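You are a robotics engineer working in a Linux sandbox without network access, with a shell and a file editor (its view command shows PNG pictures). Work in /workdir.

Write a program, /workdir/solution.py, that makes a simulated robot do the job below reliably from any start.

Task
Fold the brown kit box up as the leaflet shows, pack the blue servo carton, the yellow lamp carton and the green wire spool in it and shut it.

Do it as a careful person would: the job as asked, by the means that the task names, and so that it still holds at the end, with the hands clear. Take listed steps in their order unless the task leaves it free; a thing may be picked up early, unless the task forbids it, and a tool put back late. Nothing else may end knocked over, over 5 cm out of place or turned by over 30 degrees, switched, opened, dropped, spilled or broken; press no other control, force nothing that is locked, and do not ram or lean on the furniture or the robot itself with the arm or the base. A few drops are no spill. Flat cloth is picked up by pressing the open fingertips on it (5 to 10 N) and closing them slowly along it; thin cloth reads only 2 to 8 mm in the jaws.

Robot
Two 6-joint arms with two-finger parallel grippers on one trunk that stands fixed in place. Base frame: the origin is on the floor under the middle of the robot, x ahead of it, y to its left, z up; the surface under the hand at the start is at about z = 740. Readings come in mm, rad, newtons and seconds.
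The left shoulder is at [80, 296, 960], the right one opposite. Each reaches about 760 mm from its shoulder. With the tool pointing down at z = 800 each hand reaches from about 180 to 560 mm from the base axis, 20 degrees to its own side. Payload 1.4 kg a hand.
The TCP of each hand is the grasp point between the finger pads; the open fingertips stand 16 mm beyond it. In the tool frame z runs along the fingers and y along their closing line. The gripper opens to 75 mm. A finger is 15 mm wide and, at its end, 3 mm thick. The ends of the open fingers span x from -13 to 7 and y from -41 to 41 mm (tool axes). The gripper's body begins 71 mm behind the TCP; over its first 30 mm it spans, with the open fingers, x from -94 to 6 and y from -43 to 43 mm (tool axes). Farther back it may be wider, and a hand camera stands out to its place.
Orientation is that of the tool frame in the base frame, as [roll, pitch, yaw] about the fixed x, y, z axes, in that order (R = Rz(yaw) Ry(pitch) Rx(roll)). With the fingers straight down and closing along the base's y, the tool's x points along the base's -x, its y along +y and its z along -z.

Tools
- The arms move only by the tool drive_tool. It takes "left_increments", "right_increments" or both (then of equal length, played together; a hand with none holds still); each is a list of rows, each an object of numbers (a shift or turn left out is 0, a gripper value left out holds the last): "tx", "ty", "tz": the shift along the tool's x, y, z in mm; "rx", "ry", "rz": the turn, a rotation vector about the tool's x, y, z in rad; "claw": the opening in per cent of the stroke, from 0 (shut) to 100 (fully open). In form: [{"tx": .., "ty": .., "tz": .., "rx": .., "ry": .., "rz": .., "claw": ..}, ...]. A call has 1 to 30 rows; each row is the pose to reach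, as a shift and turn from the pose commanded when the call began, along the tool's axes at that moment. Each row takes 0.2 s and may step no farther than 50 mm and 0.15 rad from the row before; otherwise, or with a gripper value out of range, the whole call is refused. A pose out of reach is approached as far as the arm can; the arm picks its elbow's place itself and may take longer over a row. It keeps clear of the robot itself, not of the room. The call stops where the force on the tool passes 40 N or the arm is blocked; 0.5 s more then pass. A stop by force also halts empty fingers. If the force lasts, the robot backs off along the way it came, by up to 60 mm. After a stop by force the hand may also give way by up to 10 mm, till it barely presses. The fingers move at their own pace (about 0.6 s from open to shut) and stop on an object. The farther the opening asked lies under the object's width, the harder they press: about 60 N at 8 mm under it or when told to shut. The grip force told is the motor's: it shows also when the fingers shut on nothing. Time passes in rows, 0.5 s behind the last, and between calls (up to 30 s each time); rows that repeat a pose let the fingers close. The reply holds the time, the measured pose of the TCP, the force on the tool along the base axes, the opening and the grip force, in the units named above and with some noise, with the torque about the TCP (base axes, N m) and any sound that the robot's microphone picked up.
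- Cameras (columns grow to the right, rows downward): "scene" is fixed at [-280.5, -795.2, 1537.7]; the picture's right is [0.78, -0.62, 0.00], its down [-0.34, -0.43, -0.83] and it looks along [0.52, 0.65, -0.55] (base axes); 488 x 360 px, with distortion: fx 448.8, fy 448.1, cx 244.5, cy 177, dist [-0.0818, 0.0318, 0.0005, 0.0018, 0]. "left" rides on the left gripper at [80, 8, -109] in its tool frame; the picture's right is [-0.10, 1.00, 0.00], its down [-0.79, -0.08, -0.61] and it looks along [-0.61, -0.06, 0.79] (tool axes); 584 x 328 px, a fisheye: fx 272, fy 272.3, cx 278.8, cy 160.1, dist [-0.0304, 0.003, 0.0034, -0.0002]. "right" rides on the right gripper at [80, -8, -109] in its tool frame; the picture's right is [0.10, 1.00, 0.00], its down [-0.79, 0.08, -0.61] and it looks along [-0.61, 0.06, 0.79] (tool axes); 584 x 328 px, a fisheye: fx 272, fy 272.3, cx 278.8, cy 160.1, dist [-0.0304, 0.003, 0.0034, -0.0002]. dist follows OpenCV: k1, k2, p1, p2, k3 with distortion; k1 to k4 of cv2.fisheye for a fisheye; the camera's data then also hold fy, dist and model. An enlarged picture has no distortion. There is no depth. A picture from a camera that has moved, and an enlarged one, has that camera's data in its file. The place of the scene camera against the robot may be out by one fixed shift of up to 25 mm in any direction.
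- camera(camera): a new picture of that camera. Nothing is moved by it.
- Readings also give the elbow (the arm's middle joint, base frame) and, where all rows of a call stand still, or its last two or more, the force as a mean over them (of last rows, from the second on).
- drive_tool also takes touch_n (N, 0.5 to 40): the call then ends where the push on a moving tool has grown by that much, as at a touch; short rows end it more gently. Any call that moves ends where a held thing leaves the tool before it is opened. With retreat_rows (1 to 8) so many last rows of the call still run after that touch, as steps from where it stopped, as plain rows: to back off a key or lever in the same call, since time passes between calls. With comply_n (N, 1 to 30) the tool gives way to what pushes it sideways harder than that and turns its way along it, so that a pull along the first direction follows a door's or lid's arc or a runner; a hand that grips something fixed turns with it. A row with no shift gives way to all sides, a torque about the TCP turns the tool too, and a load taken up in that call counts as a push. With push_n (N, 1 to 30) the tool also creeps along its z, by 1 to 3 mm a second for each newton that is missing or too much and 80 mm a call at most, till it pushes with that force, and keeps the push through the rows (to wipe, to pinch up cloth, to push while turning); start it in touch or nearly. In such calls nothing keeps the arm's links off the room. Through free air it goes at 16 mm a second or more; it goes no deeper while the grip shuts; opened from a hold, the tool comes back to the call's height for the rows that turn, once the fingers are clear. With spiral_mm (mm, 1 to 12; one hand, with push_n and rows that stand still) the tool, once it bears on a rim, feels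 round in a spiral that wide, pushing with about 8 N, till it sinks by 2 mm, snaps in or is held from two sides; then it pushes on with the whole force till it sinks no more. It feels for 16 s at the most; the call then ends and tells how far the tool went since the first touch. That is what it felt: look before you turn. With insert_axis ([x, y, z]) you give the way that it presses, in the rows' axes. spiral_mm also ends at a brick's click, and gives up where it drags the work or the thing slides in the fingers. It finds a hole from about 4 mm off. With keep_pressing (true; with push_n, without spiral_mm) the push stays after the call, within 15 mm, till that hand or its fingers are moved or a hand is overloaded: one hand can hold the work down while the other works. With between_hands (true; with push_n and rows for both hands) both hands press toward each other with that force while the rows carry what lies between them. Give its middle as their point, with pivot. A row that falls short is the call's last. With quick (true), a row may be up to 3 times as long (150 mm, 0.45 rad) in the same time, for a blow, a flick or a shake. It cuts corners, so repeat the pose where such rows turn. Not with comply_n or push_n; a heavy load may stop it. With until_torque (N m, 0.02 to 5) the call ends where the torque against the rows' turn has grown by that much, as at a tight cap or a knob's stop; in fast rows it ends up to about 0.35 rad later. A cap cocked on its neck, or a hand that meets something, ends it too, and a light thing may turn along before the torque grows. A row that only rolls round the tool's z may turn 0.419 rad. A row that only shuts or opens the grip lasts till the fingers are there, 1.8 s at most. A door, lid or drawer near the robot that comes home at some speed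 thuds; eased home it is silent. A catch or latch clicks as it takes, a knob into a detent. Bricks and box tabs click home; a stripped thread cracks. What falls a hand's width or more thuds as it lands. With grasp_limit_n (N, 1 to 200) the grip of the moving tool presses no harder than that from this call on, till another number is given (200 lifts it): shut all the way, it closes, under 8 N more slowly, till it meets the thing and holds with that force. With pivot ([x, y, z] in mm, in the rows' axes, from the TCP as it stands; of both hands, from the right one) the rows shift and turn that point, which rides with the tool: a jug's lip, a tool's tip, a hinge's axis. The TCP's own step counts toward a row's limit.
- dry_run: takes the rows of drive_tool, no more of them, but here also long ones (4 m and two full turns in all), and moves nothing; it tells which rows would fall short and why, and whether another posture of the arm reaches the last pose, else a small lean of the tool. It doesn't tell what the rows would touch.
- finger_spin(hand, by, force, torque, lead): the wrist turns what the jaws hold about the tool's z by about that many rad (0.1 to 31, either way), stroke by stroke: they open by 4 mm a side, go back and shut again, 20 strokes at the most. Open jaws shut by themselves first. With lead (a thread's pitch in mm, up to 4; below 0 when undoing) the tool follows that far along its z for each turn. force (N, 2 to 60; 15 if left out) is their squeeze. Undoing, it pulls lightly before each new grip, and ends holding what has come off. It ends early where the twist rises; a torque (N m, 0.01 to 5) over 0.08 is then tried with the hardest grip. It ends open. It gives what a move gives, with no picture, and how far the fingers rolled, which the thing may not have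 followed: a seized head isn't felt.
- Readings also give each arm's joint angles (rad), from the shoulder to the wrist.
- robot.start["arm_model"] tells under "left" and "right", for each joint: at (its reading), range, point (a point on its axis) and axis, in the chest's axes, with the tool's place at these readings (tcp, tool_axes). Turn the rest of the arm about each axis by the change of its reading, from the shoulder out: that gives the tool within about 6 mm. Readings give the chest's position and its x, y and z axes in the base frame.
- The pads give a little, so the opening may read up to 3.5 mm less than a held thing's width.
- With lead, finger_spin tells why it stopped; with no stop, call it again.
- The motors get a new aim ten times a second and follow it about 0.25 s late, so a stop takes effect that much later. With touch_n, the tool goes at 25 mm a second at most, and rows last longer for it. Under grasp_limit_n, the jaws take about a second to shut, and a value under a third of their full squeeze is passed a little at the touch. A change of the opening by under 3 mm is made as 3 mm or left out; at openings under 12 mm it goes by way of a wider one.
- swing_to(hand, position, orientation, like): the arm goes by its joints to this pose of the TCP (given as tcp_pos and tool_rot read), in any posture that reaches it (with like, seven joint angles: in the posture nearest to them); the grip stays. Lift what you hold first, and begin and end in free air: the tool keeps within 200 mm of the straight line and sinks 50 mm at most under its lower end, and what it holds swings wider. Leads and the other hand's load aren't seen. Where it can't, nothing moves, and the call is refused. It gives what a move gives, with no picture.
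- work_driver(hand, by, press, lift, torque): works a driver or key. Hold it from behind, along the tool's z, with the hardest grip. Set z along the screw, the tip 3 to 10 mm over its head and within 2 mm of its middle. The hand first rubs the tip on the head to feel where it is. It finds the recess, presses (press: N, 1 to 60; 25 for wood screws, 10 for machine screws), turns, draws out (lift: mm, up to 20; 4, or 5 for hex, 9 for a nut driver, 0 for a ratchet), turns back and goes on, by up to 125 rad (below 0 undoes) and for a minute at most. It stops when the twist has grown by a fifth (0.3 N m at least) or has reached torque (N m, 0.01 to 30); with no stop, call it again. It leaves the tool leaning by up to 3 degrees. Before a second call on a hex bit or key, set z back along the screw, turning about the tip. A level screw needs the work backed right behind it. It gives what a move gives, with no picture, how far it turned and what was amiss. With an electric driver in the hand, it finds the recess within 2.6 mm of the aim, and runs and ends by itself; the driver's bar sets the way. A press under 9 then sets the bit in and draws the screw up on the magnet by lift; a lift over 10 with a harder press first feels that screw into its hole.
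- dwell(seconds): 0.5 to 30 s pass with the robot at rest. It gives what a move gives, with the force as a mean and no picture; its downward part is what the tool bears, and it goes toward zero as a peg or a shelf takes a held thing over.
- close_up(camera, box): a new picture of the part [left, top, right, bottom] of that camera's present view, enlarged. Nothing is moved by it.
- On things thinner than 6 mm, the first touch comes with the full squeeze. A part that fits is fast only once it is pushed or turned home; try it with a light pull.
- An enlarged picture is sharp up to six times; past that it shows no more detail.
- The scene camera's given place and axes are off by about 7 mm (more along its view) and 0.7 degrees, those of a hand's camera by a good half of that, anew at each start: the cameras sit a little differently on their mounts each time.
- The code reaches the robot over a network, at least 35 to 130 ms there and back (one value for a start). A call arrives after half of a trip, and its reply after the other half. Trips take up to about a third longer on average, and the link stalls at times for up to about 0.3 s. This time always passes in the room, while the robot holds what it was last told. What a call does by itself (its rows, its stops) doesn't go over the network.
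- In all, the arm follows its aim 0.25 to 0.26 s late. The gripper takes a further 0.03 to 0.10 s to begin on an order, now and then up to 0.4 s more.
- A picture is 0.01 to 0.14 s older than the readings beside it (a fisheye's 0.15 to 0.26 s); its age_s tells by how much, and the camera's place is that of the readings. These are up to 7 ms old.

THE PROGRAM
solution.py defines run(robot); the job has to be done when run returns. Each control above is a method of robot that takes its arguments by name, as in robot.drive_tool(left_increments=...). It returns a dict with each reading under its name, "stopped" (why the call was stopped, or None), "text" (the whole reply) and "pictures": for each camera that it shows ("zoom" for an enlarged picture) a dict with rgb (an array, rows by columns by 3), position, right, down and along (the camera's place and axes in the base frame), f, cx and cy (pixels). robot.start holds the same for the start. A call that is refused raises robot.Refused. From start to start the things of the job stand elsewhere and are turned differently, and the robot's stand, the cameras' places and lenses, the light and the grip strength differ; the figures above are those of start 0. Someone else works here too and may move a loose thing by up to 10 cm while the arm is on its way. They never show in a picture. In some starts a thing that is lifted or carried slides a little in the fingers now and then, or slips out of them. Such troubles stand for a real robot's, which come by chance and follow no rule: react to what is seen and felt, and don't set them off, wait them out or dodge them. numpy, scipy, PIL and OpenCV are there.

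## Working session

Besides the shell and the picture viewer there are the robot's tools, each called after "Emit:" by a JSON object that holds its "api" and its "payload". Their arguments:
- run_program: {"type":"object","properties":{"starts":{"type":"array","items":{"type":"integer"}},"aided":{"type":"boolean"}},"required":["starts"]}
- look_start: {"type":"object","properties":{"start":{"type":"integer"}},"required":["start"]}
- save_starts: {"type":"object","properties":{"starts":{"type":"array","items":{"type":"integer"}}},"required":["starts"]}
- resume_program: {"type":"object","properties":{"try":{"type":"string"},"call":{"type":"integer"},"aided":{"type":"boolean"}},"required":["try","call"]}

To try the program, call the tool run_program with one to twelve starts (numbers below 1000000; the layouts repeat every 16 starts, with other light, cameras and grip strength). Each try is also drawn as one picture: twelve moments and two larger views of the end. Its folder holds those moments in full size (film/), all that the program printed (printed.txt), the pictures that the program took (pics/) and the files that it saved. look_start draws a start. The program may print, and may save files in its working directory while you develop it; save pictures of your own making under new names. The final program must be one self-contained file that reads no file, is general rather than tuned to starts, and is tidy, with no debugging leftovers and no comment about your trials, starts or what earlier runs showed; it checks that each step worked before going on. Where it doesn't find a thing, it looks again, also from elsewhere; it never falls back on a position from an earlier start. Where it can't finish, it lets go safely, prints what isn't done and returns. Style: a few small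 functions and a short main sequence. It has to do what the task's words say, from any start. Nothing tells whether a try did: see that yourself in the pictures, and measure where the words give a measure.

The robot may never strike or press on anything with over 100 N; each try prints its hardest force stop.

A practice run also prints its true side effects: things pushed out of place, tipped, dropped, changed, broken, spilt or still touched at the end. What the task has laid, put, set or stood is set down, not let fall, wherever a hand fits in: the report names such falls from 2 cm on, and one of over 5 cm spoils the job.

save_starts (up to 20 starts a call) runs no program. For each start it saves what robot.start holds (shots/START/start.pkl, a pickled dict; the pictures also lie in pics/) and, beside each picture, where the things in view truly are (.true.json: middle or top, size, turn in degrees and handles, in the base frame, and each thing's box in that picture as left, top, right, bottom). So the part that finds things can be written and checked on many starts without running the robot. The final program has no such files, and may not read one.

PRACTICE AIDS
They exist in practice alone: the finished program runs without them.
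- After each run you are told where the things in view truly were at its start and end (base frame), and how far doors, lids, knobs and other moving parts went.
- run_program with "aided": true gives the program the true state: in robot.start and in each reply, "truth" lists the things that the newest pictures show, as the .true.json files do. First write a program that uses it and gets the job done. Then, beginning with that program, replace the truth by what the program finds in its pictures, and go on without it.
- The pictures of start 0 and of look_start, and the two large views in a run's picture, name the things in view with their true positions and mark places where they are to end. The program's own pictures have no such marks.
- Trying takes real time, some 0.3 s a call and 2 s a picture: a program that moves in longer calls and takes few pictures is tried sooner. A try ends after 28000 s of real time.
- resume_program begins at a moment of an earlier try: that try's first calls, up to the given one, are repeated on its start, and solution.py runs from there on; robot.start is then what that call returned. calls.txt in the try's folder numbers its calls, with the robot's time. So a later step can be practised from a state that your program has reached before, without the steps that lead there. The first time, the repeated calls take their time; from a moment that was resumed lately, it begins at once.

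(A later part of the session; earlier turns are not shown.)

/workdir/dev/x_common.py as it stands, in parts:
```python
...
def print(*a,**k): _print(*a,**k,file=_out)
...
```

Emit:
{"api": "run_program", "payload": {"starts": [100,101,102,103,104,105,106,107,108,109]}}

```text
start 100: the program ran to its end; ended at 1899 s after 969 calls; force stops 3, the hardest at 40 N; side effects: none; picture: runs/082_start100/film.png
truly, at the start (base frame, mm): brown kit box middle [353.0, -169.0, 741.0], turned 99.0 degrees; blue servo carton middle [555.0, 88.0, 751.0], turned 178.0 degrees; brown kit box inside top [351.0, -170.0, 743.0], turned 99.0 degrees; yellow lamp carton middle [606.0, -60.0, 750.0], turned -84.0 degrees; green wire spool middle [462.0, 25.0, 751.0], turned 73.0 degrees; brown kit box left side middle [370.0, -284.0, 741.0], turned to 0.0 degrees (shut 90.0, open 0.0); brown kit box left back ear middle [266.0, -299.0, 741.0], turned to 0.0 degrees (shut 90.0, open 0.0); brown kit box left front ear middle [476.0, -267.0, 741.0], turned to -0.0 degrees (shut 90.0, open 0.0); box leaflet middle [492.0, -411.0, 873.0], turned -143.0 degrees; brown kit box back wall middle [248.0, -185.0, 741.0], turned to -0.0 degrees (shut 90.0, open 0.0); brown kit box front wall middle [457.0, -153.0, 741.0], turned to -0.0 degrees (shut 90.0, open 0.0); brown kit box wall top middle [484.0, -149.0, 741.0], turned to -0.0 degrees (shut 90.0, open 0.0); folded orange t-shirt middle [480.0, 635.0, 771.0], turned -44.0 degrees; brown kit box inner wall middle [511.0, -145.0, 741.0], turned to 0.0 degrees (shut 90.0, open 0.0); folded orange t-shirt middle [472.0, 631.0, 750.0], turned -46.0 degrees; brown kit box right side middle [335.0, -55.0,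 741.0], turned to 0.0 degrees (shut 90.0, open 0.0)
truly, at the end (base frame, mm): brown kit box middle [404.0, -65.0, 741.0], turned -8.0 degrees; brown kit box inside top [405.0, -63.0, 743.0], turned -8.0 degrees; box leaflet middle [492.0, -411.0, 873.0], turned -143.0 degrees; brown kit box wall top middle [393.0, -142.0, 789.0], turned to 93.9 degrees (shut 90.0, open 0.0); brown kit box front wall middle [393.0, -146.0, 766.0], turned to 89.4 degrees (shut 90.0, open 0.0); brown kit box inner wall middle [394.0, -139.0, 765.0], turned to 85.3 degrees (shut 90.0, open 0.0); brown kit box lid flap middle [394.0, -134.0, 766.0], turned to 85.6 degrees (shut 90.0, open 0.0); brown kit box right front ear middle [455.0, -151.0, 766.0], turned to 89.6 degrees (shut 90.0, open 0.0); brown kit box left side middle [314.0, -52.0, 766.0], turned to 89.8 degrees (shut 90.0, open 0.0); brown kit box left lid wing middle [318.0, -48.0, 769.0], turned to 87.8 degrees (shut 90.0, open 0.0); brown kit box lid middle [405.0, -58.0, 787.0], turned to 94.0 degrees (shut 90.0, open 0.0)
truly, parts that move: brown kit box left side turns from 90 (shut) to 0 (open) degrees: 0 at the start, 0 to 160.6 on the way, 89.8 at the end; brown kit box left back ear turns from 90 (shut) to 0 (open) degrees: 0 at the start, -77.6 to 158.5 on the way, 89.4 at the end; brown kit box left front ear turns from 90 (shut) to 0 (open) degrees: -0 at the start, -77.6 to 158.3 on the way, 89.6 at the end; brown kit box back wall turns from 90 (shut) to 0 (open) degrees: -0 at the start, -0.6 to 90.6 on the way, 87.4 at the end; brown kit box front wall turns from 90 (shut) to 0 (open) degrees: -0 at the start, -0.3 to 90.6 on the way, 89.4 at the end; brown kit box wall top turns from 90 (shut) to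 0 (open) degrees: -0 at the start, -0 to 98.4 on the way, 93.9 at the end; brown kit box inner wall turns from 90 (shut) to 0 (open) degrees: 0 at the start, -0.2 to 110.3 on the way, 85.3 at the end; brown kit box right side turns from 90 (shut) to 0 (open) degrees: 0 at the start, 0 to 159.9 on the way, 89.8 at the end
Trouble with packing the yellow lamp carton: the yellow lamp carton could not be carried to its place.
The box is folded, packed and shut.

start 101: the program ran to its end; ended at 1732 s after 880 calls; force stops 1, the hardest at 40 N; side effects: none; picture: runs/082_start101/film.png
truly, at the start (base frame, mm): brown kit box middle [356.0, -89.0, 741.0], turned 171.0 degrees; blue servo carton middle [328.0, 202.0, 751.0], turned 138.0 degrees; brown kit box inside top [355.0, -91.0, 743.0], turned 171.0 degrees; yellow lamp carton middle [437.0, 217.0, 750.0], turned 152.0 degrees; green wire spool middle [551.0, 123.0, 751.0], turned -78.0 degrees; brown kit box right side middle [241.0, -70.0, 741.0], turned to 0.0 degrees (shut 90.0, open 0.0); brown kit box back wall middle [338.0, -194.0, 741.0], turned to -0.0 degrees (shut 90.0, open 0.0); brown kit box inner wall middle [382.0, 69.0, 741.0], turned to 0.0 degrees (shut 90.0, open 0.0); brown kit box front wall middle [373.0, 15.0, 741.0], turned to -0.0 degrees (shut 90.0, open 0.0); brown kit box right back ear middle [224.0, -174.0, 741.0], turned to 0.0 degrees (shut 90.0, open 0.0); brown kit box wall top middle [377.0, 42.0, 741.0], turned to -0.0 degrees (shut 90.0, open 0.0); brown kit box left side middle [470.0, -108.0, 741.0], turned to 0.0 degrees (shut 90.0, open 0.0); brown kit box right front ear middle [259.0, 36.0, 741.0], turned to -0.0 degrees (shut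 90.0, open 0.0); brown kit box left back ear middle [452.0, -212.0, 741.0], turned to 0.0 degrees (shut 90.0, open 0.0); brown kit box left front ear middle [487.0, -2.0, 741.0], turned to -0.0 degrees (shut 90.0, open 0.0); brown kit box lid middle [322.0, -293.0, 741.0], turned to 0.0 degrees (shut 90.0, open 0.0)
truly, at the end (base frame, mm): brown kit box middle [407.0, -20.0, 741.0], turned 173.0 degrees; brown kit box inside top [407.0, -22.0, 743.0], turned 173.0 degrees; yellow lamp carton middle [364.0, -36.0, 753.0], turned 111.0 degrees; brown kit box right back ear middle [333.0, -90.0, 766.0], turned to 89.4 degrees (shut 90.0, open 0.0); brown kit box back wall middle [397.0, -102.0, 766.0], turned to 87.4 degrees (shut 90.0, open 0.0); brown kit box right front ear middle [355.0, 65.0, 766.0], turned to 89.6 degrees (shut 90.0, open 0.0); brown kit box wall top middle [417.0, 58.0, 789.0], turned to 90.7 degrees (shut 90.0, open 0.0); brown kit box front wall middle [418.0, 61.0, 766.0], turned to 89.4 degrees (shut 90.0, open 0.0)
truly, parts that move: brown kit box right side turns from 90 (shut) to 0 (open) degrees: 0 at the start, 0 to 159.1 on the way, 89.5 at the end; brown kit box back wall turns from 90 (shut) to 0 (open) degrees: -0 at the start, -0.6 to 90.7 on the way, 87.4 at the end; brown kit box inner wall turns from 90 (shut) to 0 (open) degrees: 0 at the start, -0.6 to 110.4 on the way, 88.5 at the end; brown kit box front wall turns from 90 (shut) to 0 (open) degrees: -0 at the start, -0.1 to 90.7 on the way, 89.4 at the end; brown kit box right back ear turns from 90 (shut) to 0 (open) degrees: 0 at the start, -72.9 to 162.7 on the way, 89.4 at the end; brown kit box wall top turns from 90 (shut) to 0 (open) degrees: -0 at the start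, -0.1 to 98.6 on the way, 90.7 at the end; brown kit box left side turns from 90 (shut) to 0 (open) degrees: 0 at the start, 0 to 159.6 on the way, 89.5 at the end; brown kit box right front ear turns from 90 (shut) to 0 (open) degrees: -0 at the start, -72.9 to 161.6 on the way, 89.6 at the end
The box is folded, packed and shut.

start 102: the program ran to its end; ended at 1838 s after 920 calls; force stops 3, the hardest at 40 N; side effects: none; picture: runs/082_start102/film.png
truly, at the start (base frame, mm): brown kit box middle [330.0, 0.0, 741.0], turned 154.0 degrees; blue servo carton middle [562.0, 170.0, 751.0], turned 124.0 degrees; brown kit box inside top [329.0, -1.0, 743.0], turned 154.0 degrees; yellow lamp carton middle [436.0, 298.0, 750.0], turned -97.0 degrees; green wire spool middle [446.0, 217.0, 751.0], turned -89.0 degrees; brown kit box back wall middle [283.0, -95.0, 741.0], turned to -0.0 degrees (shut 90.0, open 0.0); brown kit box right back ear middle [180.0, -43.0, 741.0], turned to 0.0 degrees (shut 90.0, open 0.0); brown kit box right side middle [226.0, 51.0, 741.0], turned to 0.0 degrees (shut 90.0, open 0.0); brown kit box right front ear middle [274.0, 148.0, 741.0], turned to -0.0 degrees (shut 90.0, open 0.0); brown kit box lid middle [238.0, -185.0, 741.0], turned to 0.0 degrees (shut 90.0, open 0.0); brown kit box right lid wing middle [143.0, -141.0, 741.0], turned to 0.0 degrees (shut 90.0, open 0.0); brown kit box left back ear middle [387.0, -145.0, 741.0], turned to 0.0 degrees (shut 90.0, open 0.0); brown kit box inner wall middle [401.0, 144.0, 741.0], turned to 0.0 degrees (shut 90.0, open 0.0); brown kit box left side middle [434.0, -51.0, 741.0], turned to 0.0 degrees (shut 90.0, open 0.0); brown kit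 box front wall middle [377.0, 95.0, 741.0], turned to -0.0 degrees (shut 90.0, open 0.0); brown kit box wall top middle [389.0, 119.0, 741.0], turned to -0.0 degrees (shut 90.0, open 0.0)
truly, at the end (base frame, mm): brown kit box middle [400.0, -19.0, 741.0], turned 173.0 degrees; brown kit box inside top [400.0, -21.0, 743.0], turned 173.0 degrees; yellow lamp carton middle [362.0, -48.0, 753.0], turned -66.0 degrees; green wire spool middle [405.0, 11.0, 754.0], turned -91.0 degrees; brown kit box right back ear middle [326.0, -89.0, 766.0], turned to 89.4 degrees (shut 90.0, open 0.0); brown kit box back wall middle [389.0, -101.0, 766.0], turned to 87.5 degrees (shut 90.0, open 0.0); brown kit box right front ear middle [348.0, 67.0, 766.0], turned to 89.6 degrees (shut 90.0, open 0.0); brown kit box wall top middle [410.0, 59.0, 790.0], turned to 89.7 degrees (shut 90.0, open 0.0); brown kit box front wall middle [410.0, 62.0, 766.0], turned to 89.4 degrees (shut 90.0, open 0.0); brown kit box inner wall middle [409.0, 55.0, 766.0], turned to 89.4 degrees (shut 90.0, open 0.0)
truly, parts that move: brown kit box back wall turns from 90 (shut) to 0 (open) degrees: -0 at the start, -0.5 to 90.6 on the way, 87.5 at the end; brown kit box right back ear turns from 90 (shut) to 0 (open) degrees: 0 at the start, -75.1 to 159.9 on the way, 89.4 at the end; brown kit box right side turns from 90 (shut) to 0 (open) degrees: 0 at the start, 0 to 159.8 on the way, 89.4 at the end; brown kit box right front ear turns from 90 (shut) to 0 (open) degrees: -0 at the start, -75.1 to 158.7 on the way, 89.6 at the end; brown kit box lid turns from 90 (shut) to 0 (open) degrees: 0 at the start, -0.2 to 94 on the way, 94 at the end; brown kit box right lid wing turns from 90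 (shut) to 0 (open) degrees: 0 at the start, 0 to 152.4 on the way, 89.1 at the end; brown kit box left back ear turns from 90 (shut) to 0 (open) degrees: 0 at the start, -78.4 to 149 on the way, 89.4 at the end; brown kit box inner wall turns from 90 (shut) to 0 (open) degrees: 0 at the start, -0.3 to 110.8 on the way, 89.4 at the end
The box is folded, packed and shut.

start 103: the program ran to its end; ended at 1472 s after 772 calls; force stops 0; side effects: none; picture: runs/082_start103/film.png
truly, at the start (base frame, mm): brown kit box middle [428.0, -64.0, 741.0], turned 141.0 degrees; blue servo carton middle [525.0, 281.0, 751.0], turned -162.0 degrees; brown kit box inside top [426.0, -66.0, 743.0], turned 141.0 degrees; yellow lamp carton middle [551.0, 189.0, 750.0], turned -81.0 degrees; green wire spool middle [699.0, 155.0, 751.0], turned -24.0 degrees; brown kit box right back ear middle [272.0, -74.0, 741.0], turned to 0.0 degrees (shut 90.0, open 0.0); brown kit box back wall middle [361.0, -147.0, 741.0], turned to -0.0 degrees (shut 90.0, open 0.0); brown kit box right side middle [337.0, 8.0, 741.0], turned to 0.0 degrees (shut 90.0, open 0.0); brown kit box right lid wing middle [214.0, -162.0, 741.0], turned to 0.0 degrees (shut 90.0, open 0.0); brown kit box lid middle [298.0, -225.0, 741.0], turned to -0.0 degrees (shut 90.0, open 0.0); brown kit box right front ear middle [405.0, 92.0, 741.0], turned to -0.0 degrees (shut 90.0, open 0.0); brown kit box left back ear middle [452.0, -219.0, 741.0], turned to 0.0 degrees (shut 90.0, open 0.0); brown kit box left side middle [518.0, -137.0, 741.0], turned to 0.0 degrees (shut 90.0, open 0.0); brown kit box front wall middle [494.0, 18.0, 741.0], turned to -0.0 degrees (shut 90.0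, open 0.0); brown kit box left lid wing middle [379.0, -294.0, 741.0], turned to 0.0 degrees (shut 90.0, open 0.0); brown kit box lid flap middle [238.0, -300.0, 741.0], turned to 0.0 degrees (shut 90.0, open 0.0)
truly, at the end (base frame, mm): brown kit box middle [408.0, -11.0, 741.0], turned 174.0 degrees; brown kit box inside top [408.0, -12.0, 743.0], turned 174.0 degrees; yellow lamp carton middle [372.0, -46.0, 753.0], turned -174.0 degrees; folded orange t-shirt middle [-9.0, 588.0, 771.0], turned 1.0 degrees; brown kit box right back ear middle [336.0, -82.0, 766.0], turned to 89.4 degrees (shut 90.0, open 0.0); folded orange t-shirt middle [-13.0, 580.0, 750.0], turned -1.0 degrees; brown kit box back wall middle [400.0, -93.0, 766.0], turned to 87.4 degrees (shut 90.0, open 0.0); brown kit box right front ear middle [354.0, 73.0, 766.0], turned to 89.6 degrees (shut 90.0, open 0.0); brown kit box wall top middle [416.0, 68.0, 790.0], turned to 89.9 degrees (shut 90.0, open 0.0); brown kit box front wall middle [416.0, 71.0, 766.0], turned to 89.4 degrees (shut 90.0, open 0.0); brown kit box inner wall middle [416.0, 64.0, 766.0], turned to 89.3 degrees (shut 90.0, open 0.0); brown kit box lid flap middle [415.0, 59.0, 768.0], turned to 86.4 degrees (shut 90.0, open 0.0)
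truly, parts that move: brown kit box right back ear turns from 90 (shut) to 0 (open) degrees: 0 at the start, -76.5 to 165.1 on the way, 89.4 at the end; brown kit box back wall turns from 90 (shut) to 0 (open) degrees: -0 at the start, -0.5 to 90.7 on the way, 87.4 at the end; brown kit box right side turns from 90 (shut) to 0 (open) degrees: 0 at the start, 0 to 160.3 on the way, 89.3 at the end; brown kit box right lid wing turns from 90 (shut) to 0 (open) degrees: 0 at the start, 0 to 150.9 on the way, 88.5 at the end; brown kit box lid turns from 90 (shut) to 0 (open) degrees: -0 at the start, -0.4 to 93.2 on the way, 93.2 at the end; brown kit box right front ear turns from 90 (shut) to 0 (open) degrees: -0 at the start, -76.6 to 157.7 on the way, 89.6 at the end; brown kit box left back ear turns from 90 (shut) to 0 (open) degrees: 0 at the start, -71.9 to 154.6 on the way, 89.4 at the end; brown kit box left side turns from 90 (shut) to 0 (open) degrees: 0 at the start, 0 to 158.8 on the way, 90.1 at the end
The box is folded, packed and shut.

start 104: the program ran to its end; ended at 1824 s after 897 calls; force stops 0; side effects: none; picture: runs/082_start104/film.png
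truly, at the start (base frame, mm): brown kit box middle [351.0, -79.0, 741.0], turned 173.0 degrees; blue servo carton middle [587.0, 241.0, 751.0], turned -69.0 degrees; brown kit box inside top [351.0, -81.0, 743.0], turned 173.0 degrees; yellow lamp carton middle [341.0, 196.0, 750.0], turned 100.0 degrees; green wire spool middle [387.0, 321.0, 751.0], turned 171.0 degrees; brown kit box right side middle [236.0, -66.0, 741.0], turned to 0.0 degrees (shut 90.0, open 0.0); brown kit box right front ear middle [249.0, 41.0, 741.0], turned to -0.0 degrees (shut 90.0, open 0.0); brown kit box front wall middle [363.0, 26.0, 741.0], turned to -0.0 degrees (shut 90.0, open 0.0); brown kit box right back ear middle [224.0, -170.0, 741.0], turned to 0.0 degrees (shut 90.0, open 0.0); brown kit box wall top middle [366.0, 53.0, 741.0], turned to -0.0 degrees (shut 90.0, open 0.0); brown kit box back wall middle [339.0, -184.0, 741.0], turned to -0.0 degrees (shut 90.0, open 0.0); brown kit box inner wall middle [369.0, 80.0, 741.0], turned to 0.0 degrees (shut 90.0, open 0.0); brown kit box left side middle [466.0, -93.0, 741.0], turned to 0.0 degrees (shut 90.0, open 0.0); brown kit box left front ear middle [478.0, 14.0, 741.0], turned to -0.0 degrees (shut 90.0, open 0.0); brown kit box right lid wing middle [222.0, -275.0, 741.0], turned to 0.0 degrees (shut 90.0, open 0.0); brown kit box left back ear middle [453.0, -197.0, 741.0], turned to 0.0 degrees (shut 90.0, open 0.0)
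truly, at the end (base frame, mm): brown kit box middle [382.0, -15.0, 741.0], turned 176.0 degrees; brown kit box inside top [382.0, -16.0, 743.0], turned 176.0 degrees; yellow lamp carton middle [349.0, -57.0, 753.0], turned -178.0 degrees; green wire spool middle [351.0, 9.0, 754.0], turned -92.0 degrees; brown kit box back wall middle [377.0, -97.0, 766.0], turned to 87.5 degrees (shut 90.0, open 0.0); brown kit box right front ear middle [324.0, 67.0, 766.0], turned to 89.6 degrees (shut 90.0, open 0.0); brown kit box wall top middle [387.0, 64.0, 790.0], turned to 88.7 degrees (shut 90.0, open 0.0); brown kit box front wall middle [387.0, 67.0, 766.0], turned to 89.4 degrees (shut 90.0, open 0.0); brown kit box inner wall middle [387.0, 60.0, 766.0], turned to 90.4 degrees (shut 90.0, open 0.0); brown kit box lid flap middle [386.0, 55.0, 767.0], turned to 86.0 degrees (shut 90.0, open 0.0)
truly, parts that move: brown kit box right side turns from 90 (shut) to 0 (open) degrees: 0 at the start, 0 to 152.1 on the way, 89.4 at the end; brown kit box right front ear turns from 90 (shut) to 0 (open) degrees: -0 at the start, -43.6 to 160.8 on the way, 89.6 at the end; brown kit box front wall turns from 90 (shut) to 0 (open) degrees: -0 at the start, -0.1 to 90.6 on the way, 89.4 at the end; brown kit box right back ear turns from 90 (shut) to 0 (open) degrees: 0 at the start, -49.9 to 163.8 on the way, 89.5 at the end; brown kit box wall top turns from 90 (shut) to 0 (open) degrees: -0 at the start, -0 to 98.3 on the way, 88.7 at the end; brown kit box back wall turns from 90 (shut) to 0 (open) degrees: -0 at the start, -0.1 to 90.5 on the way, 87.5 at the end; brown kit box inner wall turns from 90 (shut) to 0 (open) degrees: 0 at the start, -1.2 to 111 on the way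, 90.4 at the end; brown kit box left side turns from 90 (shut) to 0 (open) degrees: 0 at the start, 0 to 160.1 on the way, 89.4 at the end
The box is folded, packed and shut.

start 105: the program ran to its end; ended at 1480 s after 751 calls; force stops 0; side effects: none; picture: runs/082_start105/film.png
truly, at the start (base frame, mm): brown kit box middle [470.0, -26.0, 741.0], turned -171.0 degrees; blue servo carton middle [461.0, 300.0, 751.0], turned 50.0 degrees; brown kit box inside top [470.0, -27.0, 743.0], turned -171.0 degrees; yellow lamp carton middle [625.0, 320.0, 750.0], turned 55.0 degrees; green wire spool middle [596.0, 184.0, 751.0], turned -4.0 degrees; brown kit box right side middle [355.0, -43.0, 741.0], turned to 0.0 degrees (shut 90.0, open 0.0); brown kit box right back ear middle [372.0, -147.0, 741.0], turned to 0.0 degrees (shut 90.0, open 0.0); brown kit box right front ear middle [339.0, 63.0, 741.0], turned to -0.0 degrees (shut 90.0, open 0.0); brown kit box back wall middle [486.0, -130.0, 741.0], turned to -0.0 degrees (shut 90.0, open 0.0); brown kit box right lid wing middle [398.0, -249.0, 741.0], turned to 0.0 degrees (shut 90.0, open 0.0); brown kit box inner wall middle [445.0, 133.0, 741.0], turned to 0.0 degrees (shut 90.0, open 0.0); brown kit box front wall middle [453.0, 79.0, 741.0], turned to -0.0 degrees (shut 90.0, open 0.0); brown kit box wall top middle [449.0, 106.0, 741.0], turned to -0.0 degrees (shut 90.0, open 0.0); brown kit box lid middle [502.0, -229.0, 741.0], turned to 0.0 degrees (shut 90.0, open 0.0); brown kit box left side middle [584.0, -8.0, 741.0], turned to 0.0 degrees (shut 90.0, open 0.0); brown kit box left back ear middle [600.0, -112.0, 741.0], turned to 0.0 degrees (shut 90.0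, open 0.0)
truly, at the end (base frame, mm): brown kit box middle [407.0, -11.0, 741.0], turned 175.0 degrees; brown kit box inside top [407.0, -13.0, 743.0], turned 175.0 degrees; folded orange t-shirt middle [41.0, 588.0, 771.0], turned 1.0 degrees; brown kit box right back ear middle [335.0, -84.0, 766.0], turned to 89.5 degrees (shut 90.0, open 0.0); brown kit box back wall middle [400.0, -94.0, 766.0], turned to 87.4 degrees (shut 90.0, open 0.0); brown kit box right front ear middle [352.0, 72.0, 766.0], turned to 89.6 degrees (shut 90.0, open 0.0); brown kit box wall top middle [414.0, 67.0, 790.0], turned to 81.3 degrees (shut 90.0, open 0.0); brown kit box front wall middle [414.0, 70.0, 766.0], turned to 89.5 degrees (shut 90.0, open 0.0); brown kit box inner wall middle [413.0, 63.0, 767.0], turned to 97.8 degrees (shut 90.0, open 0.0)
truly, parts that move: brown kit box right side turns from 90 (shut) to 0 (open) degrees: 0 at the start, 0 to 159.5 on the way, 89.3 at the end; brown kit box right back ear turns from 90 (shut) to 0 (open) degrees: 0 at the start, -74.2 to 161.6 on the way, 89.5 at the end; brown kit box right front ear turns from 90 (shut) to 0 (open) degrees: -0 at the start, -74.2 to 159.7 on the way, 89.6 at the end; brown kit box back wall turns from 90 (shut) to 0 (open) degrees: -0 at the start, -0.1 to 90.6 on the way, 87.4 at the end; brown kit box right lid wing turns from 90 (shut) to 0 (open) degrees: 0 at the start, 0 to 150 on the way, 88.2 at the end; brown kit box inner wall turns from 90 (shut) to 0 (open) degrees: 0 at the start, -0.1 to 110.2 on the way, 97.8 at the end; brown kit box front wall turns from 90 (shut) to 0 (open) degrees: -0 at the start, -0.2 to 90.6 on the way, 89.5 at the end; brown kit box wall top turns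 from 90 (shut) to 0 (open) degrees: -0 at the start, -0 to 98.7 on the way, 81.3 at the end
The box is folded, packed and shut.

start 106: the program ran to its end; ended at 1623 s after 819 calls; force stops 2, the hardest at 40 N; side effects: none; picture: runs/082_start106/film.png
truly, at the start (base frame, mm): brown kit box middle [427.0, -77.0, 741.0], turned 147.0 degrees; blue servo carton middle [511.0, 313.0, 751.0], turned -129.0 degrees; brown kit box inside top [426.0, -79.0, 743.0], turned 147.0 degrees; yellow lamp carton middle [604.0, 153.0, 750.0], turned 167.0 degrees; green wire spool middle [429.0, 167.0, 751.0], turned 92.0 degrees; brown kit box right back ear middle [273.0, -102.0, 741.0], turned to 0.0 degrees (shut 90.0, open 0.0); brown kit box right side middle [330.0, -14.0, 741.0], turned to 0.0 degrees (shut 90.0, open 0.0); brown kit box right lid wing middle [224.0, -194.0, 741.0], turned to 0.0 degrees (shut 90.0, open 0.0); brown kit box back wall middle [369.0, -166.0, 741.0], turned to -0.0 degrees (shut 90.0, open 0.0); brown kit box right front ear middle [389.0, 76.0, 741.0], turned to -0.0 degrees (shut 90.0, open 0.0); brown kit box lid middle [314.0, -250.0, 741.0], turned to 0.0 degrees (shut 90.0, open 0.0); brown kit box front wall middle [485.0, 11.0, 741.0], turned to -0.0 degrees (shut 90.0, open 0.0); brown kit box wall top middle [500.0, 34.0, 741.0], turned to -0.0 degrees (shut 90.0, open 0.0); brown kit box inner wall middle [515.0, 56.0, 741.0], turned to 0.0 degrees (shut 90.0, open 0.0); brown kit box left back ear middle [466.0, -229.0, 741.0], turned to 0.0 degrees (shut 90.0, open 0.0); brown kit box left side middle [523.0, -141.0, 741.0], turned to 0.0 degrees (shut 90.0, open 0.0)
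truly, at the end (base frame, mm): brown kit box middle [407.0, -18.0, 741.0], turned 175.0 degrees; brown kit box inside top [406.0, -20.0, 743.0], turned 175.0 degrees; yellow lamp carton middle [365.0, -42.0, 753.0], turned 65.0 degrees; green wire spool middle [421.0, 10.0, 754.0], turned 85.0 degrees; brown kit box back wall middle [399.0, -100.0, 766.0], turned to 87.5 degrees (shut 90.0, open 0.0); brown kit box right front ear middle [351.0, 66.0, 766.0], turned to 89.6 degrees (shut 90.0, open 0.0); brown kit box wall top middle [414.0, 60.0, 790.0], turned to 90.2 degrees (shut 90.0, open 0.0); brown kit box front wall middle [414.0, 63.0, 766.0], turned to 89.4 degrees (shut 90.0, open 0.0)
truly, parts that move: brown kit box right back ear turns from 90 (shut) to 0 (open) degrees: 0 at the start, -76.2 to 159.7 on the way, 89.5 at the end; brown kit box right side turns from 90 (shut) to 0 (open) degrees: 0 at the start, 0 to 160.2 on the way, 89.4 at the end; brown kit box right lid wing turns from 90 (shut) to 0 (open) degrees: 0 at the start, 0 to 150.9 on the way, 88.5 at the end; brown kit box back wall turns from 90 (shut) to 0 (open) degrees: -0 at the start, -0.3 to 90.6 on the way, 87.5 at the end; brown kit box right front ear turns from 90 (shut) to 0 (open) degrees: -0 at the start, -76.2 to 161.9 on the way, 89.6 at the end; brown kit box lid turns from 90 (shut) to 0 (open) degrees: 0 at the start, -0.3 to 93.6 on the way, 93.6 at the end; brown kit box front wall turns from 90 (shut) to 0 (open) degrees: -0 at the start, -0.2 to 90.7 on the way, 89.4 at the end; brown kit box wall top turns from 90 (shut) to 0 (open) degrees: -0 at the start, -0 to 98.5 on the way, 90.2 at the end
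Trouble with packing the yellow lamp carton: the yellow lamp carton could not be carried to its place.
The box is folded, packed and shut.

start 107: the program ran to its end; ended at 1839 s after 935 calls; force stops 0; side effects: none; picture: runs/082_start107/film.png
truly, at the start (base frame, mm): brown kit box middle [454.0, -115.0, 741.0], turned 175.0 degrees; blue servo carton middle [437.0, 182.0, 751.0], turned 101.0 degrees; brown kit box inside top [454.0, -117.0, 743.0], turned 175.0 degrees; yellow lamp carton middle [548.0, 289.0, 750.0], turned 94.0 degrees; green wire spool middle [694.0, 224.0, 751.0], turned 87.0 degrees; brown kit box right side middle [339.0, -106.0, 741.0], turned to 0.0 degrees (shut 90.0, open 0.0); brown kit box right front ear middle [348.0, 1.0, 741.0], turned to -0.0 degrees (shut 90.0, open 0.0); brown kit box right back ear middle [331.0, -211.0, 741.0], turned to 0.0 degrees (shut 90.0, open 0.0); brown kit box inner wall middle [467.0, 45.0, 741.0], turned to 0.0 degrees (shut 90.0, open 0.0); brown kit box front wall middle [463.0, -9.0, 741.0], turned to -0.0 degrees (shut 90.0, open 0.0); brown kit box wall top middle [465.0, 18.0, 741.0], turned to -0.0 degrees (shut 90.0, open 0.0); brown kit box back wall middle [446.0, -220.0, 741.0], turned to -0.0 degrees (shut 90.0, open 0.0); brown kit box right lid wing middle [332.0, -315.0, 741.0], turned to 0.0 degrees (shut 90.0, open 0.0); brown kit box left side middle [570.0, -124.0, 741.0], turned to 0.0 degrees (shut 90.0, open 0.0); brown kit box lid middle [438.0, -321.0, 741.0], turned to 0.0 degrees (shut 90.0, open 0.0); brown kit box left front ear middle [578.0, -17.0, 741.0], turned to -0.0 degrees (shut 90.0, open 0.0)
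truly, at the end (base frame, mm): brown kit box middle [403.0, -15.0, 741.0], turned 172.0 degrees; blue servo carton middle [438.0, -45.0, 754.0], turned -168.0 degrees; brown kit box inside top [403.0, -17.0, 743.0], turned 172.0 degrees; yellow lamp carton middle [356.0, -41.0, 753.0], turned 106.0 degrees; green wire spool middle [417.0, 13.0, 754.0], turned -4.0 degrees; brown kit box back wall middle [391.0, -97.0, 766.0], turned to 87.4 degrees (shut 90.0, open 0.0); brown kit box wall top middle [414.0, 63.0, 789.0], turned to 93.2 degrees (shut 90.0, open 0.0); brown kit box left back ear middle [456.0, -102.0, 766.0], turned to 89.4 degrees (shut 90.0, open 0.0); brown kit box front wall middle [414.0, 66.0, 766.0], turned to 89.4 degrees (shut 90.0, open 0.0); brown kit box inner wall middle [413.0, 59.0, 766.0], turned to 85.9 degrees (shut 90.0, open 0.0); brown kit box lid flap middle [413.0, 54.0, 766.0], turned to 85.7 degrees (shut 90.0, open 0.0)
truly, parts that move: brown kit box right side turns from 90 (shut) to 0 (open) degrees: 0 at the start, 0 to 160 on the way, 89.7 at the end; brown kit box right front ear turns from 90 (shut) to 0 (open) degrees: -0 at the start, -75.6 to 162.3 on the way, 89.6 at the end; brown kit box right back ear turns from 90 (shut) to 0 (open) degrees: 0 at the start, -75.5 to 167.4 on the way, 89.4 at the end; brown kit box inner wall turns from 90 (shut) to 0 (open) degrees: 0 at the start, -0.4 to 109.2 on the way, 85.9 at the end; brown kit box front wall turns from 90 (shut) to 0 (open) degrees: -0 at the start, -0.3 to 90.6 on the way, 89.4 at the end; brown kit box wall top turns from 90 (shut) to 0 (open) degrees: -0 at the start, -0.1 to 98.8 on the way, 93.2 at the end; brown kit box back wall turns from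 90 (shut) to 0 (open) degrees: -0 at the start, -0.3 to 90.7 on the way, 87.4 at the end; brown kit box right lid wing turns from 90 (shut) to 0 (open) degrees: 0 at the start, 0 to 149.4 on the way, 87.9 at the end
Trouble with packing the yellow lamp carton: the yellow lamp carton could not be carried to its place.
The box is folded, packed and shut.

start 108: the program ran to its end; ended at 1694 s after 823 calls; force stops 1, the hardest at 40 N; side effects: none; picture: runs/082_start108/film.png
truly, at the start (base frame, mm): brown kit box middle [358.0, -133.0, 741.0], turned -166.0 degrees; blue servo carton middle [625.0, 207.0, 751.0], turned -106.0 degrees; brown kit box inside top [358.0, -135.0, 743.0], turned -166.0 degrees; yellow lamp carton middle [576.0, 294.0, 750.0], turned -143.0 degrees; green wire spool middle [429.0, 101.0, 751.0], turned -101.0 degrees; brown kit box right front ear middle [220.0, -56.0, 741.0], turned to -0.0 degrees (shut 90.0, open 0.0); brown kit box right side middle [245.0, -160.0, 741.0], turned to 0.0 degrees (shut 90.0, open 0.0); brown kit box front wall middle [333.0, -30.0, 741.0], turned to -0.0 degrees (shut 90.0, open 0.0); brown kit box wall top middle [326.0, -4.0, 741.0], turned to -0.0 degrees (shut 90.0, open 0.0); brown kit box inner wall middle [320.0, 23.0, 741.0], turned to 0.0 degrees (shut 90.0, open 0.0); brown kit box right back ear middle [270.0, -262.0, 741.0], turned to 0.0 degrees (shut 90.0, open 0.0); brown kit box back wall middle [383.0, -236.0, 741.0], turned to -0.0 degrees (shut 90.0, open 0.0); brown kit box left front ear middle [445.0, -1.0, 741.0], turned to -0.0 degrees (shut 90.0, open 0.0); brown kit box left side middle [470.0, -106.0, 741.0], turned to 0.0 degrees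 (shut 90.0, open 0.0); brown kit box left back ear middle [495.0, -208.0, 741.0], turned to 0.0 degrees (shut 90.0, open 0.0); brown kit box right lid wing middle [305.0, -361.0, 741.0], turned to 0.0 degrees (shut 90.0, open 0.0)
truly, at the end (base frame, mm): brown kit box middle [406.0, -16.0, 741.0], turned 175.0 degrees; brown kit box inside top [406.0, -18.0, 743.0], turned 175.0 degrees; green wire spool middle [400.0, 9.0, 754.0], turned -137.0 degrees; brown kit box back wall middle [398.0, -99.0, 766.0], turned to 87.4 degrees (shut 90.0, open 0.0); folded orange t-shirt middle [-59.0, 588.0, 771.0], turned 1.0 degrees; brown kit box wall top middle [413.0, 62.0, 789.0], turned to 94.2 degrees (shut 90.0, open 0.0); brown kit box front wall middle [413.0, 65.0, 766.0], turned to 89.4 degrees (shut 90.0, open 0.0); brown kit box inner wall middle [413.0, 58.0, 765.0], turned to 84.9 degrees (shut 90.0, open 0.0)
truly, parts that move: brown kit box right front ear turns from 90 (shut) to 0 (open) degrees: -0 at the start, -45.8 to 161.6 on the way, 89.6 at the end; brown kit box right side turns from 90 (shut) to 0 (open) degrees: 0 at the start, 0 to 152.5 on the way, 89.7 at the end; brown kit box front wall turns from 90 (shut) to 0 (open) degrees: -0 at the start, -0.1 to 90.7 on the way, 89.4 at the end; brown kit box wall top turns from 90 (shut) to 0 (open) degrees: -0 at the start, -0 to 98.6 on the way, 94.2 at the end; brown kit box inner wall turns from 90 (shut) to 0 (open) degrees: 0 at the start, -0.7 to 109.9 on the way, 84.9 at the end; brown kit box right back ear turns from 90 (shut) to 0 (open) degrees: 0 at the start, -51.2 to 158.9 on the way, 89.4 at the end; brown kit box back wall turns from 90 (shut) to 0 (open) degrees: -0 at the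 start, -0.1 to 90.6 on the way, 87.4 at the end; brown kit box left front ear turns from 90 (shut) to 0 (open) degrees: -0 at the start, -71.4 to 160.5 on the way, 89.6 at the end
Trouble with locking the front wall: the work is out of reach.
The box is folded, packed and shut.

start 109: the program ran to its end; ended at 1965 s after 969 calls; force stops 0; side effects: none; picture: runs/082_start109/film.png
truly, at the start (base frame, mm): brown kit box middle [274.0, -165.0, 741.0], turned 140.0 degrees; blue servo carton middle [517.0, -147.0, 751.0], turned -57.0 degrees; brown kit box inside top [273.0, -166.0, 743.0], turned 140.0 degrees; yellow lamp carton middle [533.0, 35.0, 750.0], turned 95.0 degrees; green wire spool middle [473.0, -219.0, 751.0], turned -54.0 degrees; brown kit box right front ear middle [254.0, -8.0, 741.0], turned to -0.0 degrees (shut 90.0, open 0.0); brown kit box inner wall middle [377.0, -42.0, 741.0], turned to 0.0 degrees (shut 90.0, open 0.0); brown kit box wall top middle [359.0, -63.0, 741.0], turned to -0.0 degrees (shut 90.0, open 0.0); brown kit box front wall middle [342.0, -84.0, 741.0], turned to -0.0 degrees (shut 90.0, open 0.0); brown kit box right side middle [185.0, -91.0, 741.0], turned to 0.0 degrees (shut 90.0, open 0.0); brown kit box left back ear middle [295.0, -320.0, 741.0], turned to 0.0 degrees (shut 90.0, open 0.0); brown kit box left side middle [363.0, -239.0, 741.0], turned to 0.0 degrees (shut 90.0, open 0.0); brown kit box back wall middle [206.0, -246.0, 741.0], turned to -0.0 degrees (shut 90.0, open 0.0); box leaflet middle [350.0, -481.0, 873.0], turned -144.0 degrees; brown kit box left lid wing middle [220.0, -393.0, 741.0], turned to 0.0 degrees (shut 90.0, open 0.0); brown kit box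 left front ear middle [432.0, -157.0, 741.0], turned to -0.0 degrees (shut 90.0, open 0.0)
truly, at the end (base frame, mm): brown kit box middle [400.0, -8.0, 741.0], turned 174.0 degrees; brown kit box inside top [400.0, -10.0, 743.0], turned 174.0 degrees; box leaflet middle [350.0, -481.0, 873.0], turned -144.0 degrees; brown kit box right front ear middle [347.0, 77.0, 766.0], turned to 89.6 degrees (shut 90.0, open 0.0); brown kit box back wall middle [391.0, -90.0, 766.0], turned to 87.4 degrees (shut 90.0, open 0.0); brown kit box wall top middle [409.0, 70.0, 790.0], turned to 90.2 degrees (shut 90.0, open 0.0); brown kit box front wall middle [409.0, 73.0, 766.0], turned to 89.4 degrees (shut 90.0, open 0.0); brown kit box inner wall middle [409.0, 66.0, 766.0], turned to 88.9 degrees (shut 90.0, open 0.0)
truly, parts that move: brown kit box right front ear turns from 90 (shut) to 0 (open) degrees: -0 at the start, -74.6 to 162.5 on the way, 89.6 at the end; brown kit box inner wall turns from 90 (shut) to 0 (open) degrees: 0 at the start, -0.1 to 109.2 on the way, 88.9 at the end; brown kit box wall top turns from 90 (shut) to 0 (open) degrees: -0 at the start, -0.1 to 98.5 on the way, 90.2 at the end; brown kit box front wall turns from 90 (shut) to 0 (open) degrees: -0 at the start, -0.4 to 90.7 on the way, 89.4 at the end; brown kit box right side turns from 90 (shut) to 0 (open) degrees: 0 at the start, 0 to 159.7 on the way, 90 at the end; brown kit box left back ear turns from 90 (shut) to 0 (open) degrees: 0 at the start, -75.5 to 155.1 on the way, 89.4 at the end; brown kit box left side turns from 90 (shut) to 0 (open) degrees: 0 at the start, 0 to 159.9 on the way, 89.4 at the end; brown kit box back wall turns from 90 (shut) to 0 (open) degrees: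 -0 at the start, -0.6 to 90.5 on the way, 87.4 at the end
Trouble with raising the back wall: the work is out of reach.
The box is folded, packed and shut.
```

```bash
cd /workdir; ls runs/082_start100 runs/082_start100/film; ls runs/082_start100/pics | tail -5; python3 -c "
from PIL import Image
print(Image.open('runs/082_start100/film.png').size)"; tail -3 runs/082_start106/calls.txt; grep -n -A16 "^def unmoved" solution.py; grep -n -A14 "^def confirm" solution.py
```

```text
runs/082_start100:
calls.txt
film
film.png
pics
printed.txt
solution.py

runs/082_start100/film:
00_0s.png
01_52s.png
02_115s.png
03_183s.png
04_298s.png
05_473s.png
06_649s.png
07_854s.png
08_1054s.png
09_1299s.png
10_1605s.png
11_1899s.png
992_left.png
995_left.json
995_left.png
998_right.json
998_right.png
(1280, 1000)
817 1614.7 s camera
818 1619.7 s drive_tool
819 1622.8 s drive_tool
940:def unmoved(hand):
941-    """Look whether the box still stands where it did; someone may have moved it."""
942-    planned, fit = hand.rig.box.pose, observe(hand)
943-    off = log6(inv(planned) @ hand.rig.box.pose)
944-    return norm(off[:2]) < 15 and abs(off[5]) < 0.09 and sum(fit.misses) < 1.2 * sum(fit.matches) + 25
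945-
946-
947-def confirm(hand):
948-    if not unmoved(hand):
949-        raise Trouble("the box is not where it was")
950-
951-
952-def information(sight, box):
953-    """How much a view would tell of the box's pose, its creases and the camera's pose."""
954-    *_, size, on_card, shift = visible_edges(sight, box)
955-    shift = shift / (edge_noise(size, on_card) * (2 + on_card))[:, None]
956-    return shift.T @ shift
947:def confirm(hand):
948-    if not unmoved(hand):
949-        raise Trouble("the box is not where it was")
950-
951-
952-def information(sight, box):
953-    """How much a view would tell of the box's pose, its creases and the camera's pose."""
954-    *_, size, on_card, shift = visible_edges(sight, box)
955-    shift = shift / (edge_noise(size, on_card) * (2 + on_card))[:, None]
956-    return shift.T @ shift
957-
958-
959-def viewpoints(hand, targets, near, far, margin):
960-    """Free poses from which the hand's camera looks at one of the targets, and their joint angles."""
961-    random, count = hand.rig.random, 1200
```

View /workdir/runs/082_start100/film.png

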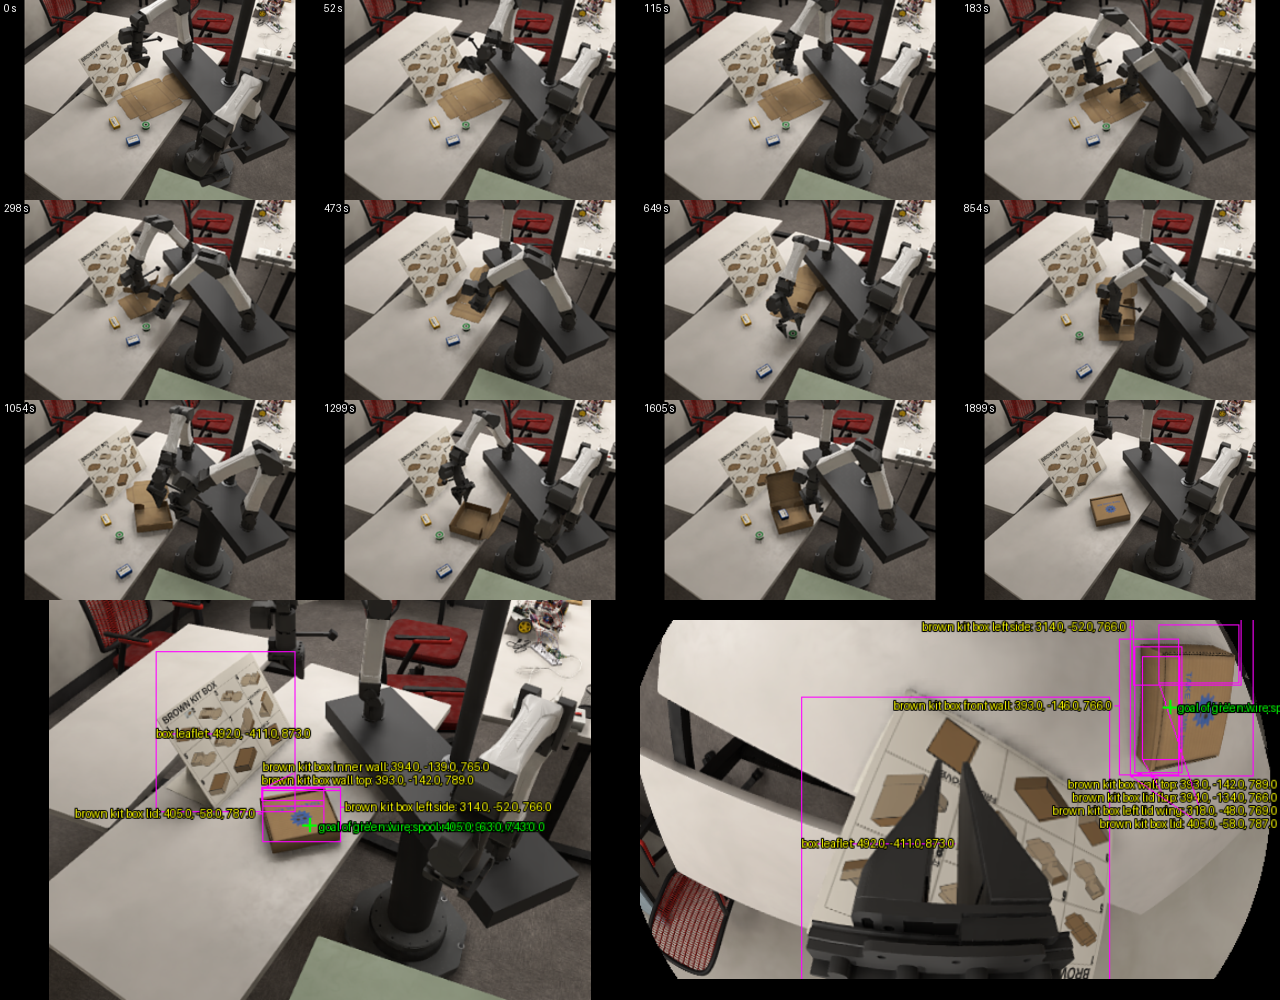

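```bash
cd /workdir; cat > dev/ends.py <<'E'
import sys,glob,cv2,numpy as np
ims=[]
for n in sys.argv[2:]:
    f=sorted(glob.glob(f'/workdir/runs/{sys.argv[1]}_start{n}/film/*.png'))[-1]; im=cv2.resize(cv2.imread(f),(488,360)); cv2.putText(im,n,(5,25),0,.9,(0,255,255),2); ims.append(im)
while len(ims)%4: ims.append(0*im)
cv2.imwrite('/workdir/v/a.png',np.vstack([np.hstack(ims[k:k+4]) for k in range(0,len(ims),4)]))
E
python3 dev/ends.py 082 100 101 102 103 104 105 106 107 108 109; for n in 100 106 107; do echo == $n; grep camera runs/082_start$n/calls.txt | tail -42 | awk '{printf "%s:%d ", $1,$2}'; echo; done; ls runs/082_start106/pics | wc -l;  ls runs/082_start106/pics | sort -n | grep png | tail -40 | tr '\n' ' '
```

```text
== 100
789:1586 795:1595 797:1597 800:1606 807:1619 810:1629 817:1641 821:1652 828:1665 831:1672 838:1687 841:1692 844:1698 847:1702 850:1706 853:1711 859:1722 862:1726 865:1730 868:1735 871:1741 876:1752 881:1758 884:1762 887:1767 890:1770 893:1776 896:1782 902:1789 904:1790 907:1798 910:1801 913:1807 916:1812 922:1821 924:1823 927:1830 930:1833 933:1838 938:1851 948:1863 967:1891 
== 106
642:1310 646:1321 653:1336 656:1344 663:1358 666:1366 669:1369 672:1375 675:1381 681:1389 683:1390 686:1394 689:1398 692:1404 695:1410 700:1420 705:1430 709:1438 712:1442 715:1447 718:1455 724:1463 726:1464 730:1478 733:1482 736:1487 739:1491 745:1499 747:1500 751:1512 754:1515 757:1521 760:1527 766:1535 768:1536 771:1541 774:1547 781:1560 784:1565 788:1572 798:1585 817:1614 
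== 107
734:1482 737:1489 744:1502 750:1515 755:1532 758:1535 761:1541 764:1548 770:1556 772:1559 775:1565 778:1570 781:1573 784:1579 787:1585 793:1595 795:1597 798:1605 801:1612 804:1616 808:1623 819:1636 824:1645 827:1650 830:1654 833:1659 836:1663 839:1667 842:1672 846:1685 853:1696 856:1699 860:1706 873:1724 877:1734 881:1746 885:1756 896:1770 899:1775 904:1791 914:1803 933:1830 
314
710_left.png 713_left.png 720_left.png 723_left.png 727_left.png 730_left.png 733_left.png 739_left.png 741_left.png 744_left.png 747_left.png 750_left.png 753_left.png 758_left.png 763_right.png 767_left.png 771_left.png 774_left.png 777_left.png 783_left.png 785_left.png 789_right.png 792_right.png 795_right.png 798_right.png 804_right.png 806_right.png 810_left.png 813_left.png 817_left.png 820_left.png 826_left.png 828_left.png 831_left.png 834_left.png 841_left.png 844_left.png 848_right.png 858_left.png 878_left.png 
```

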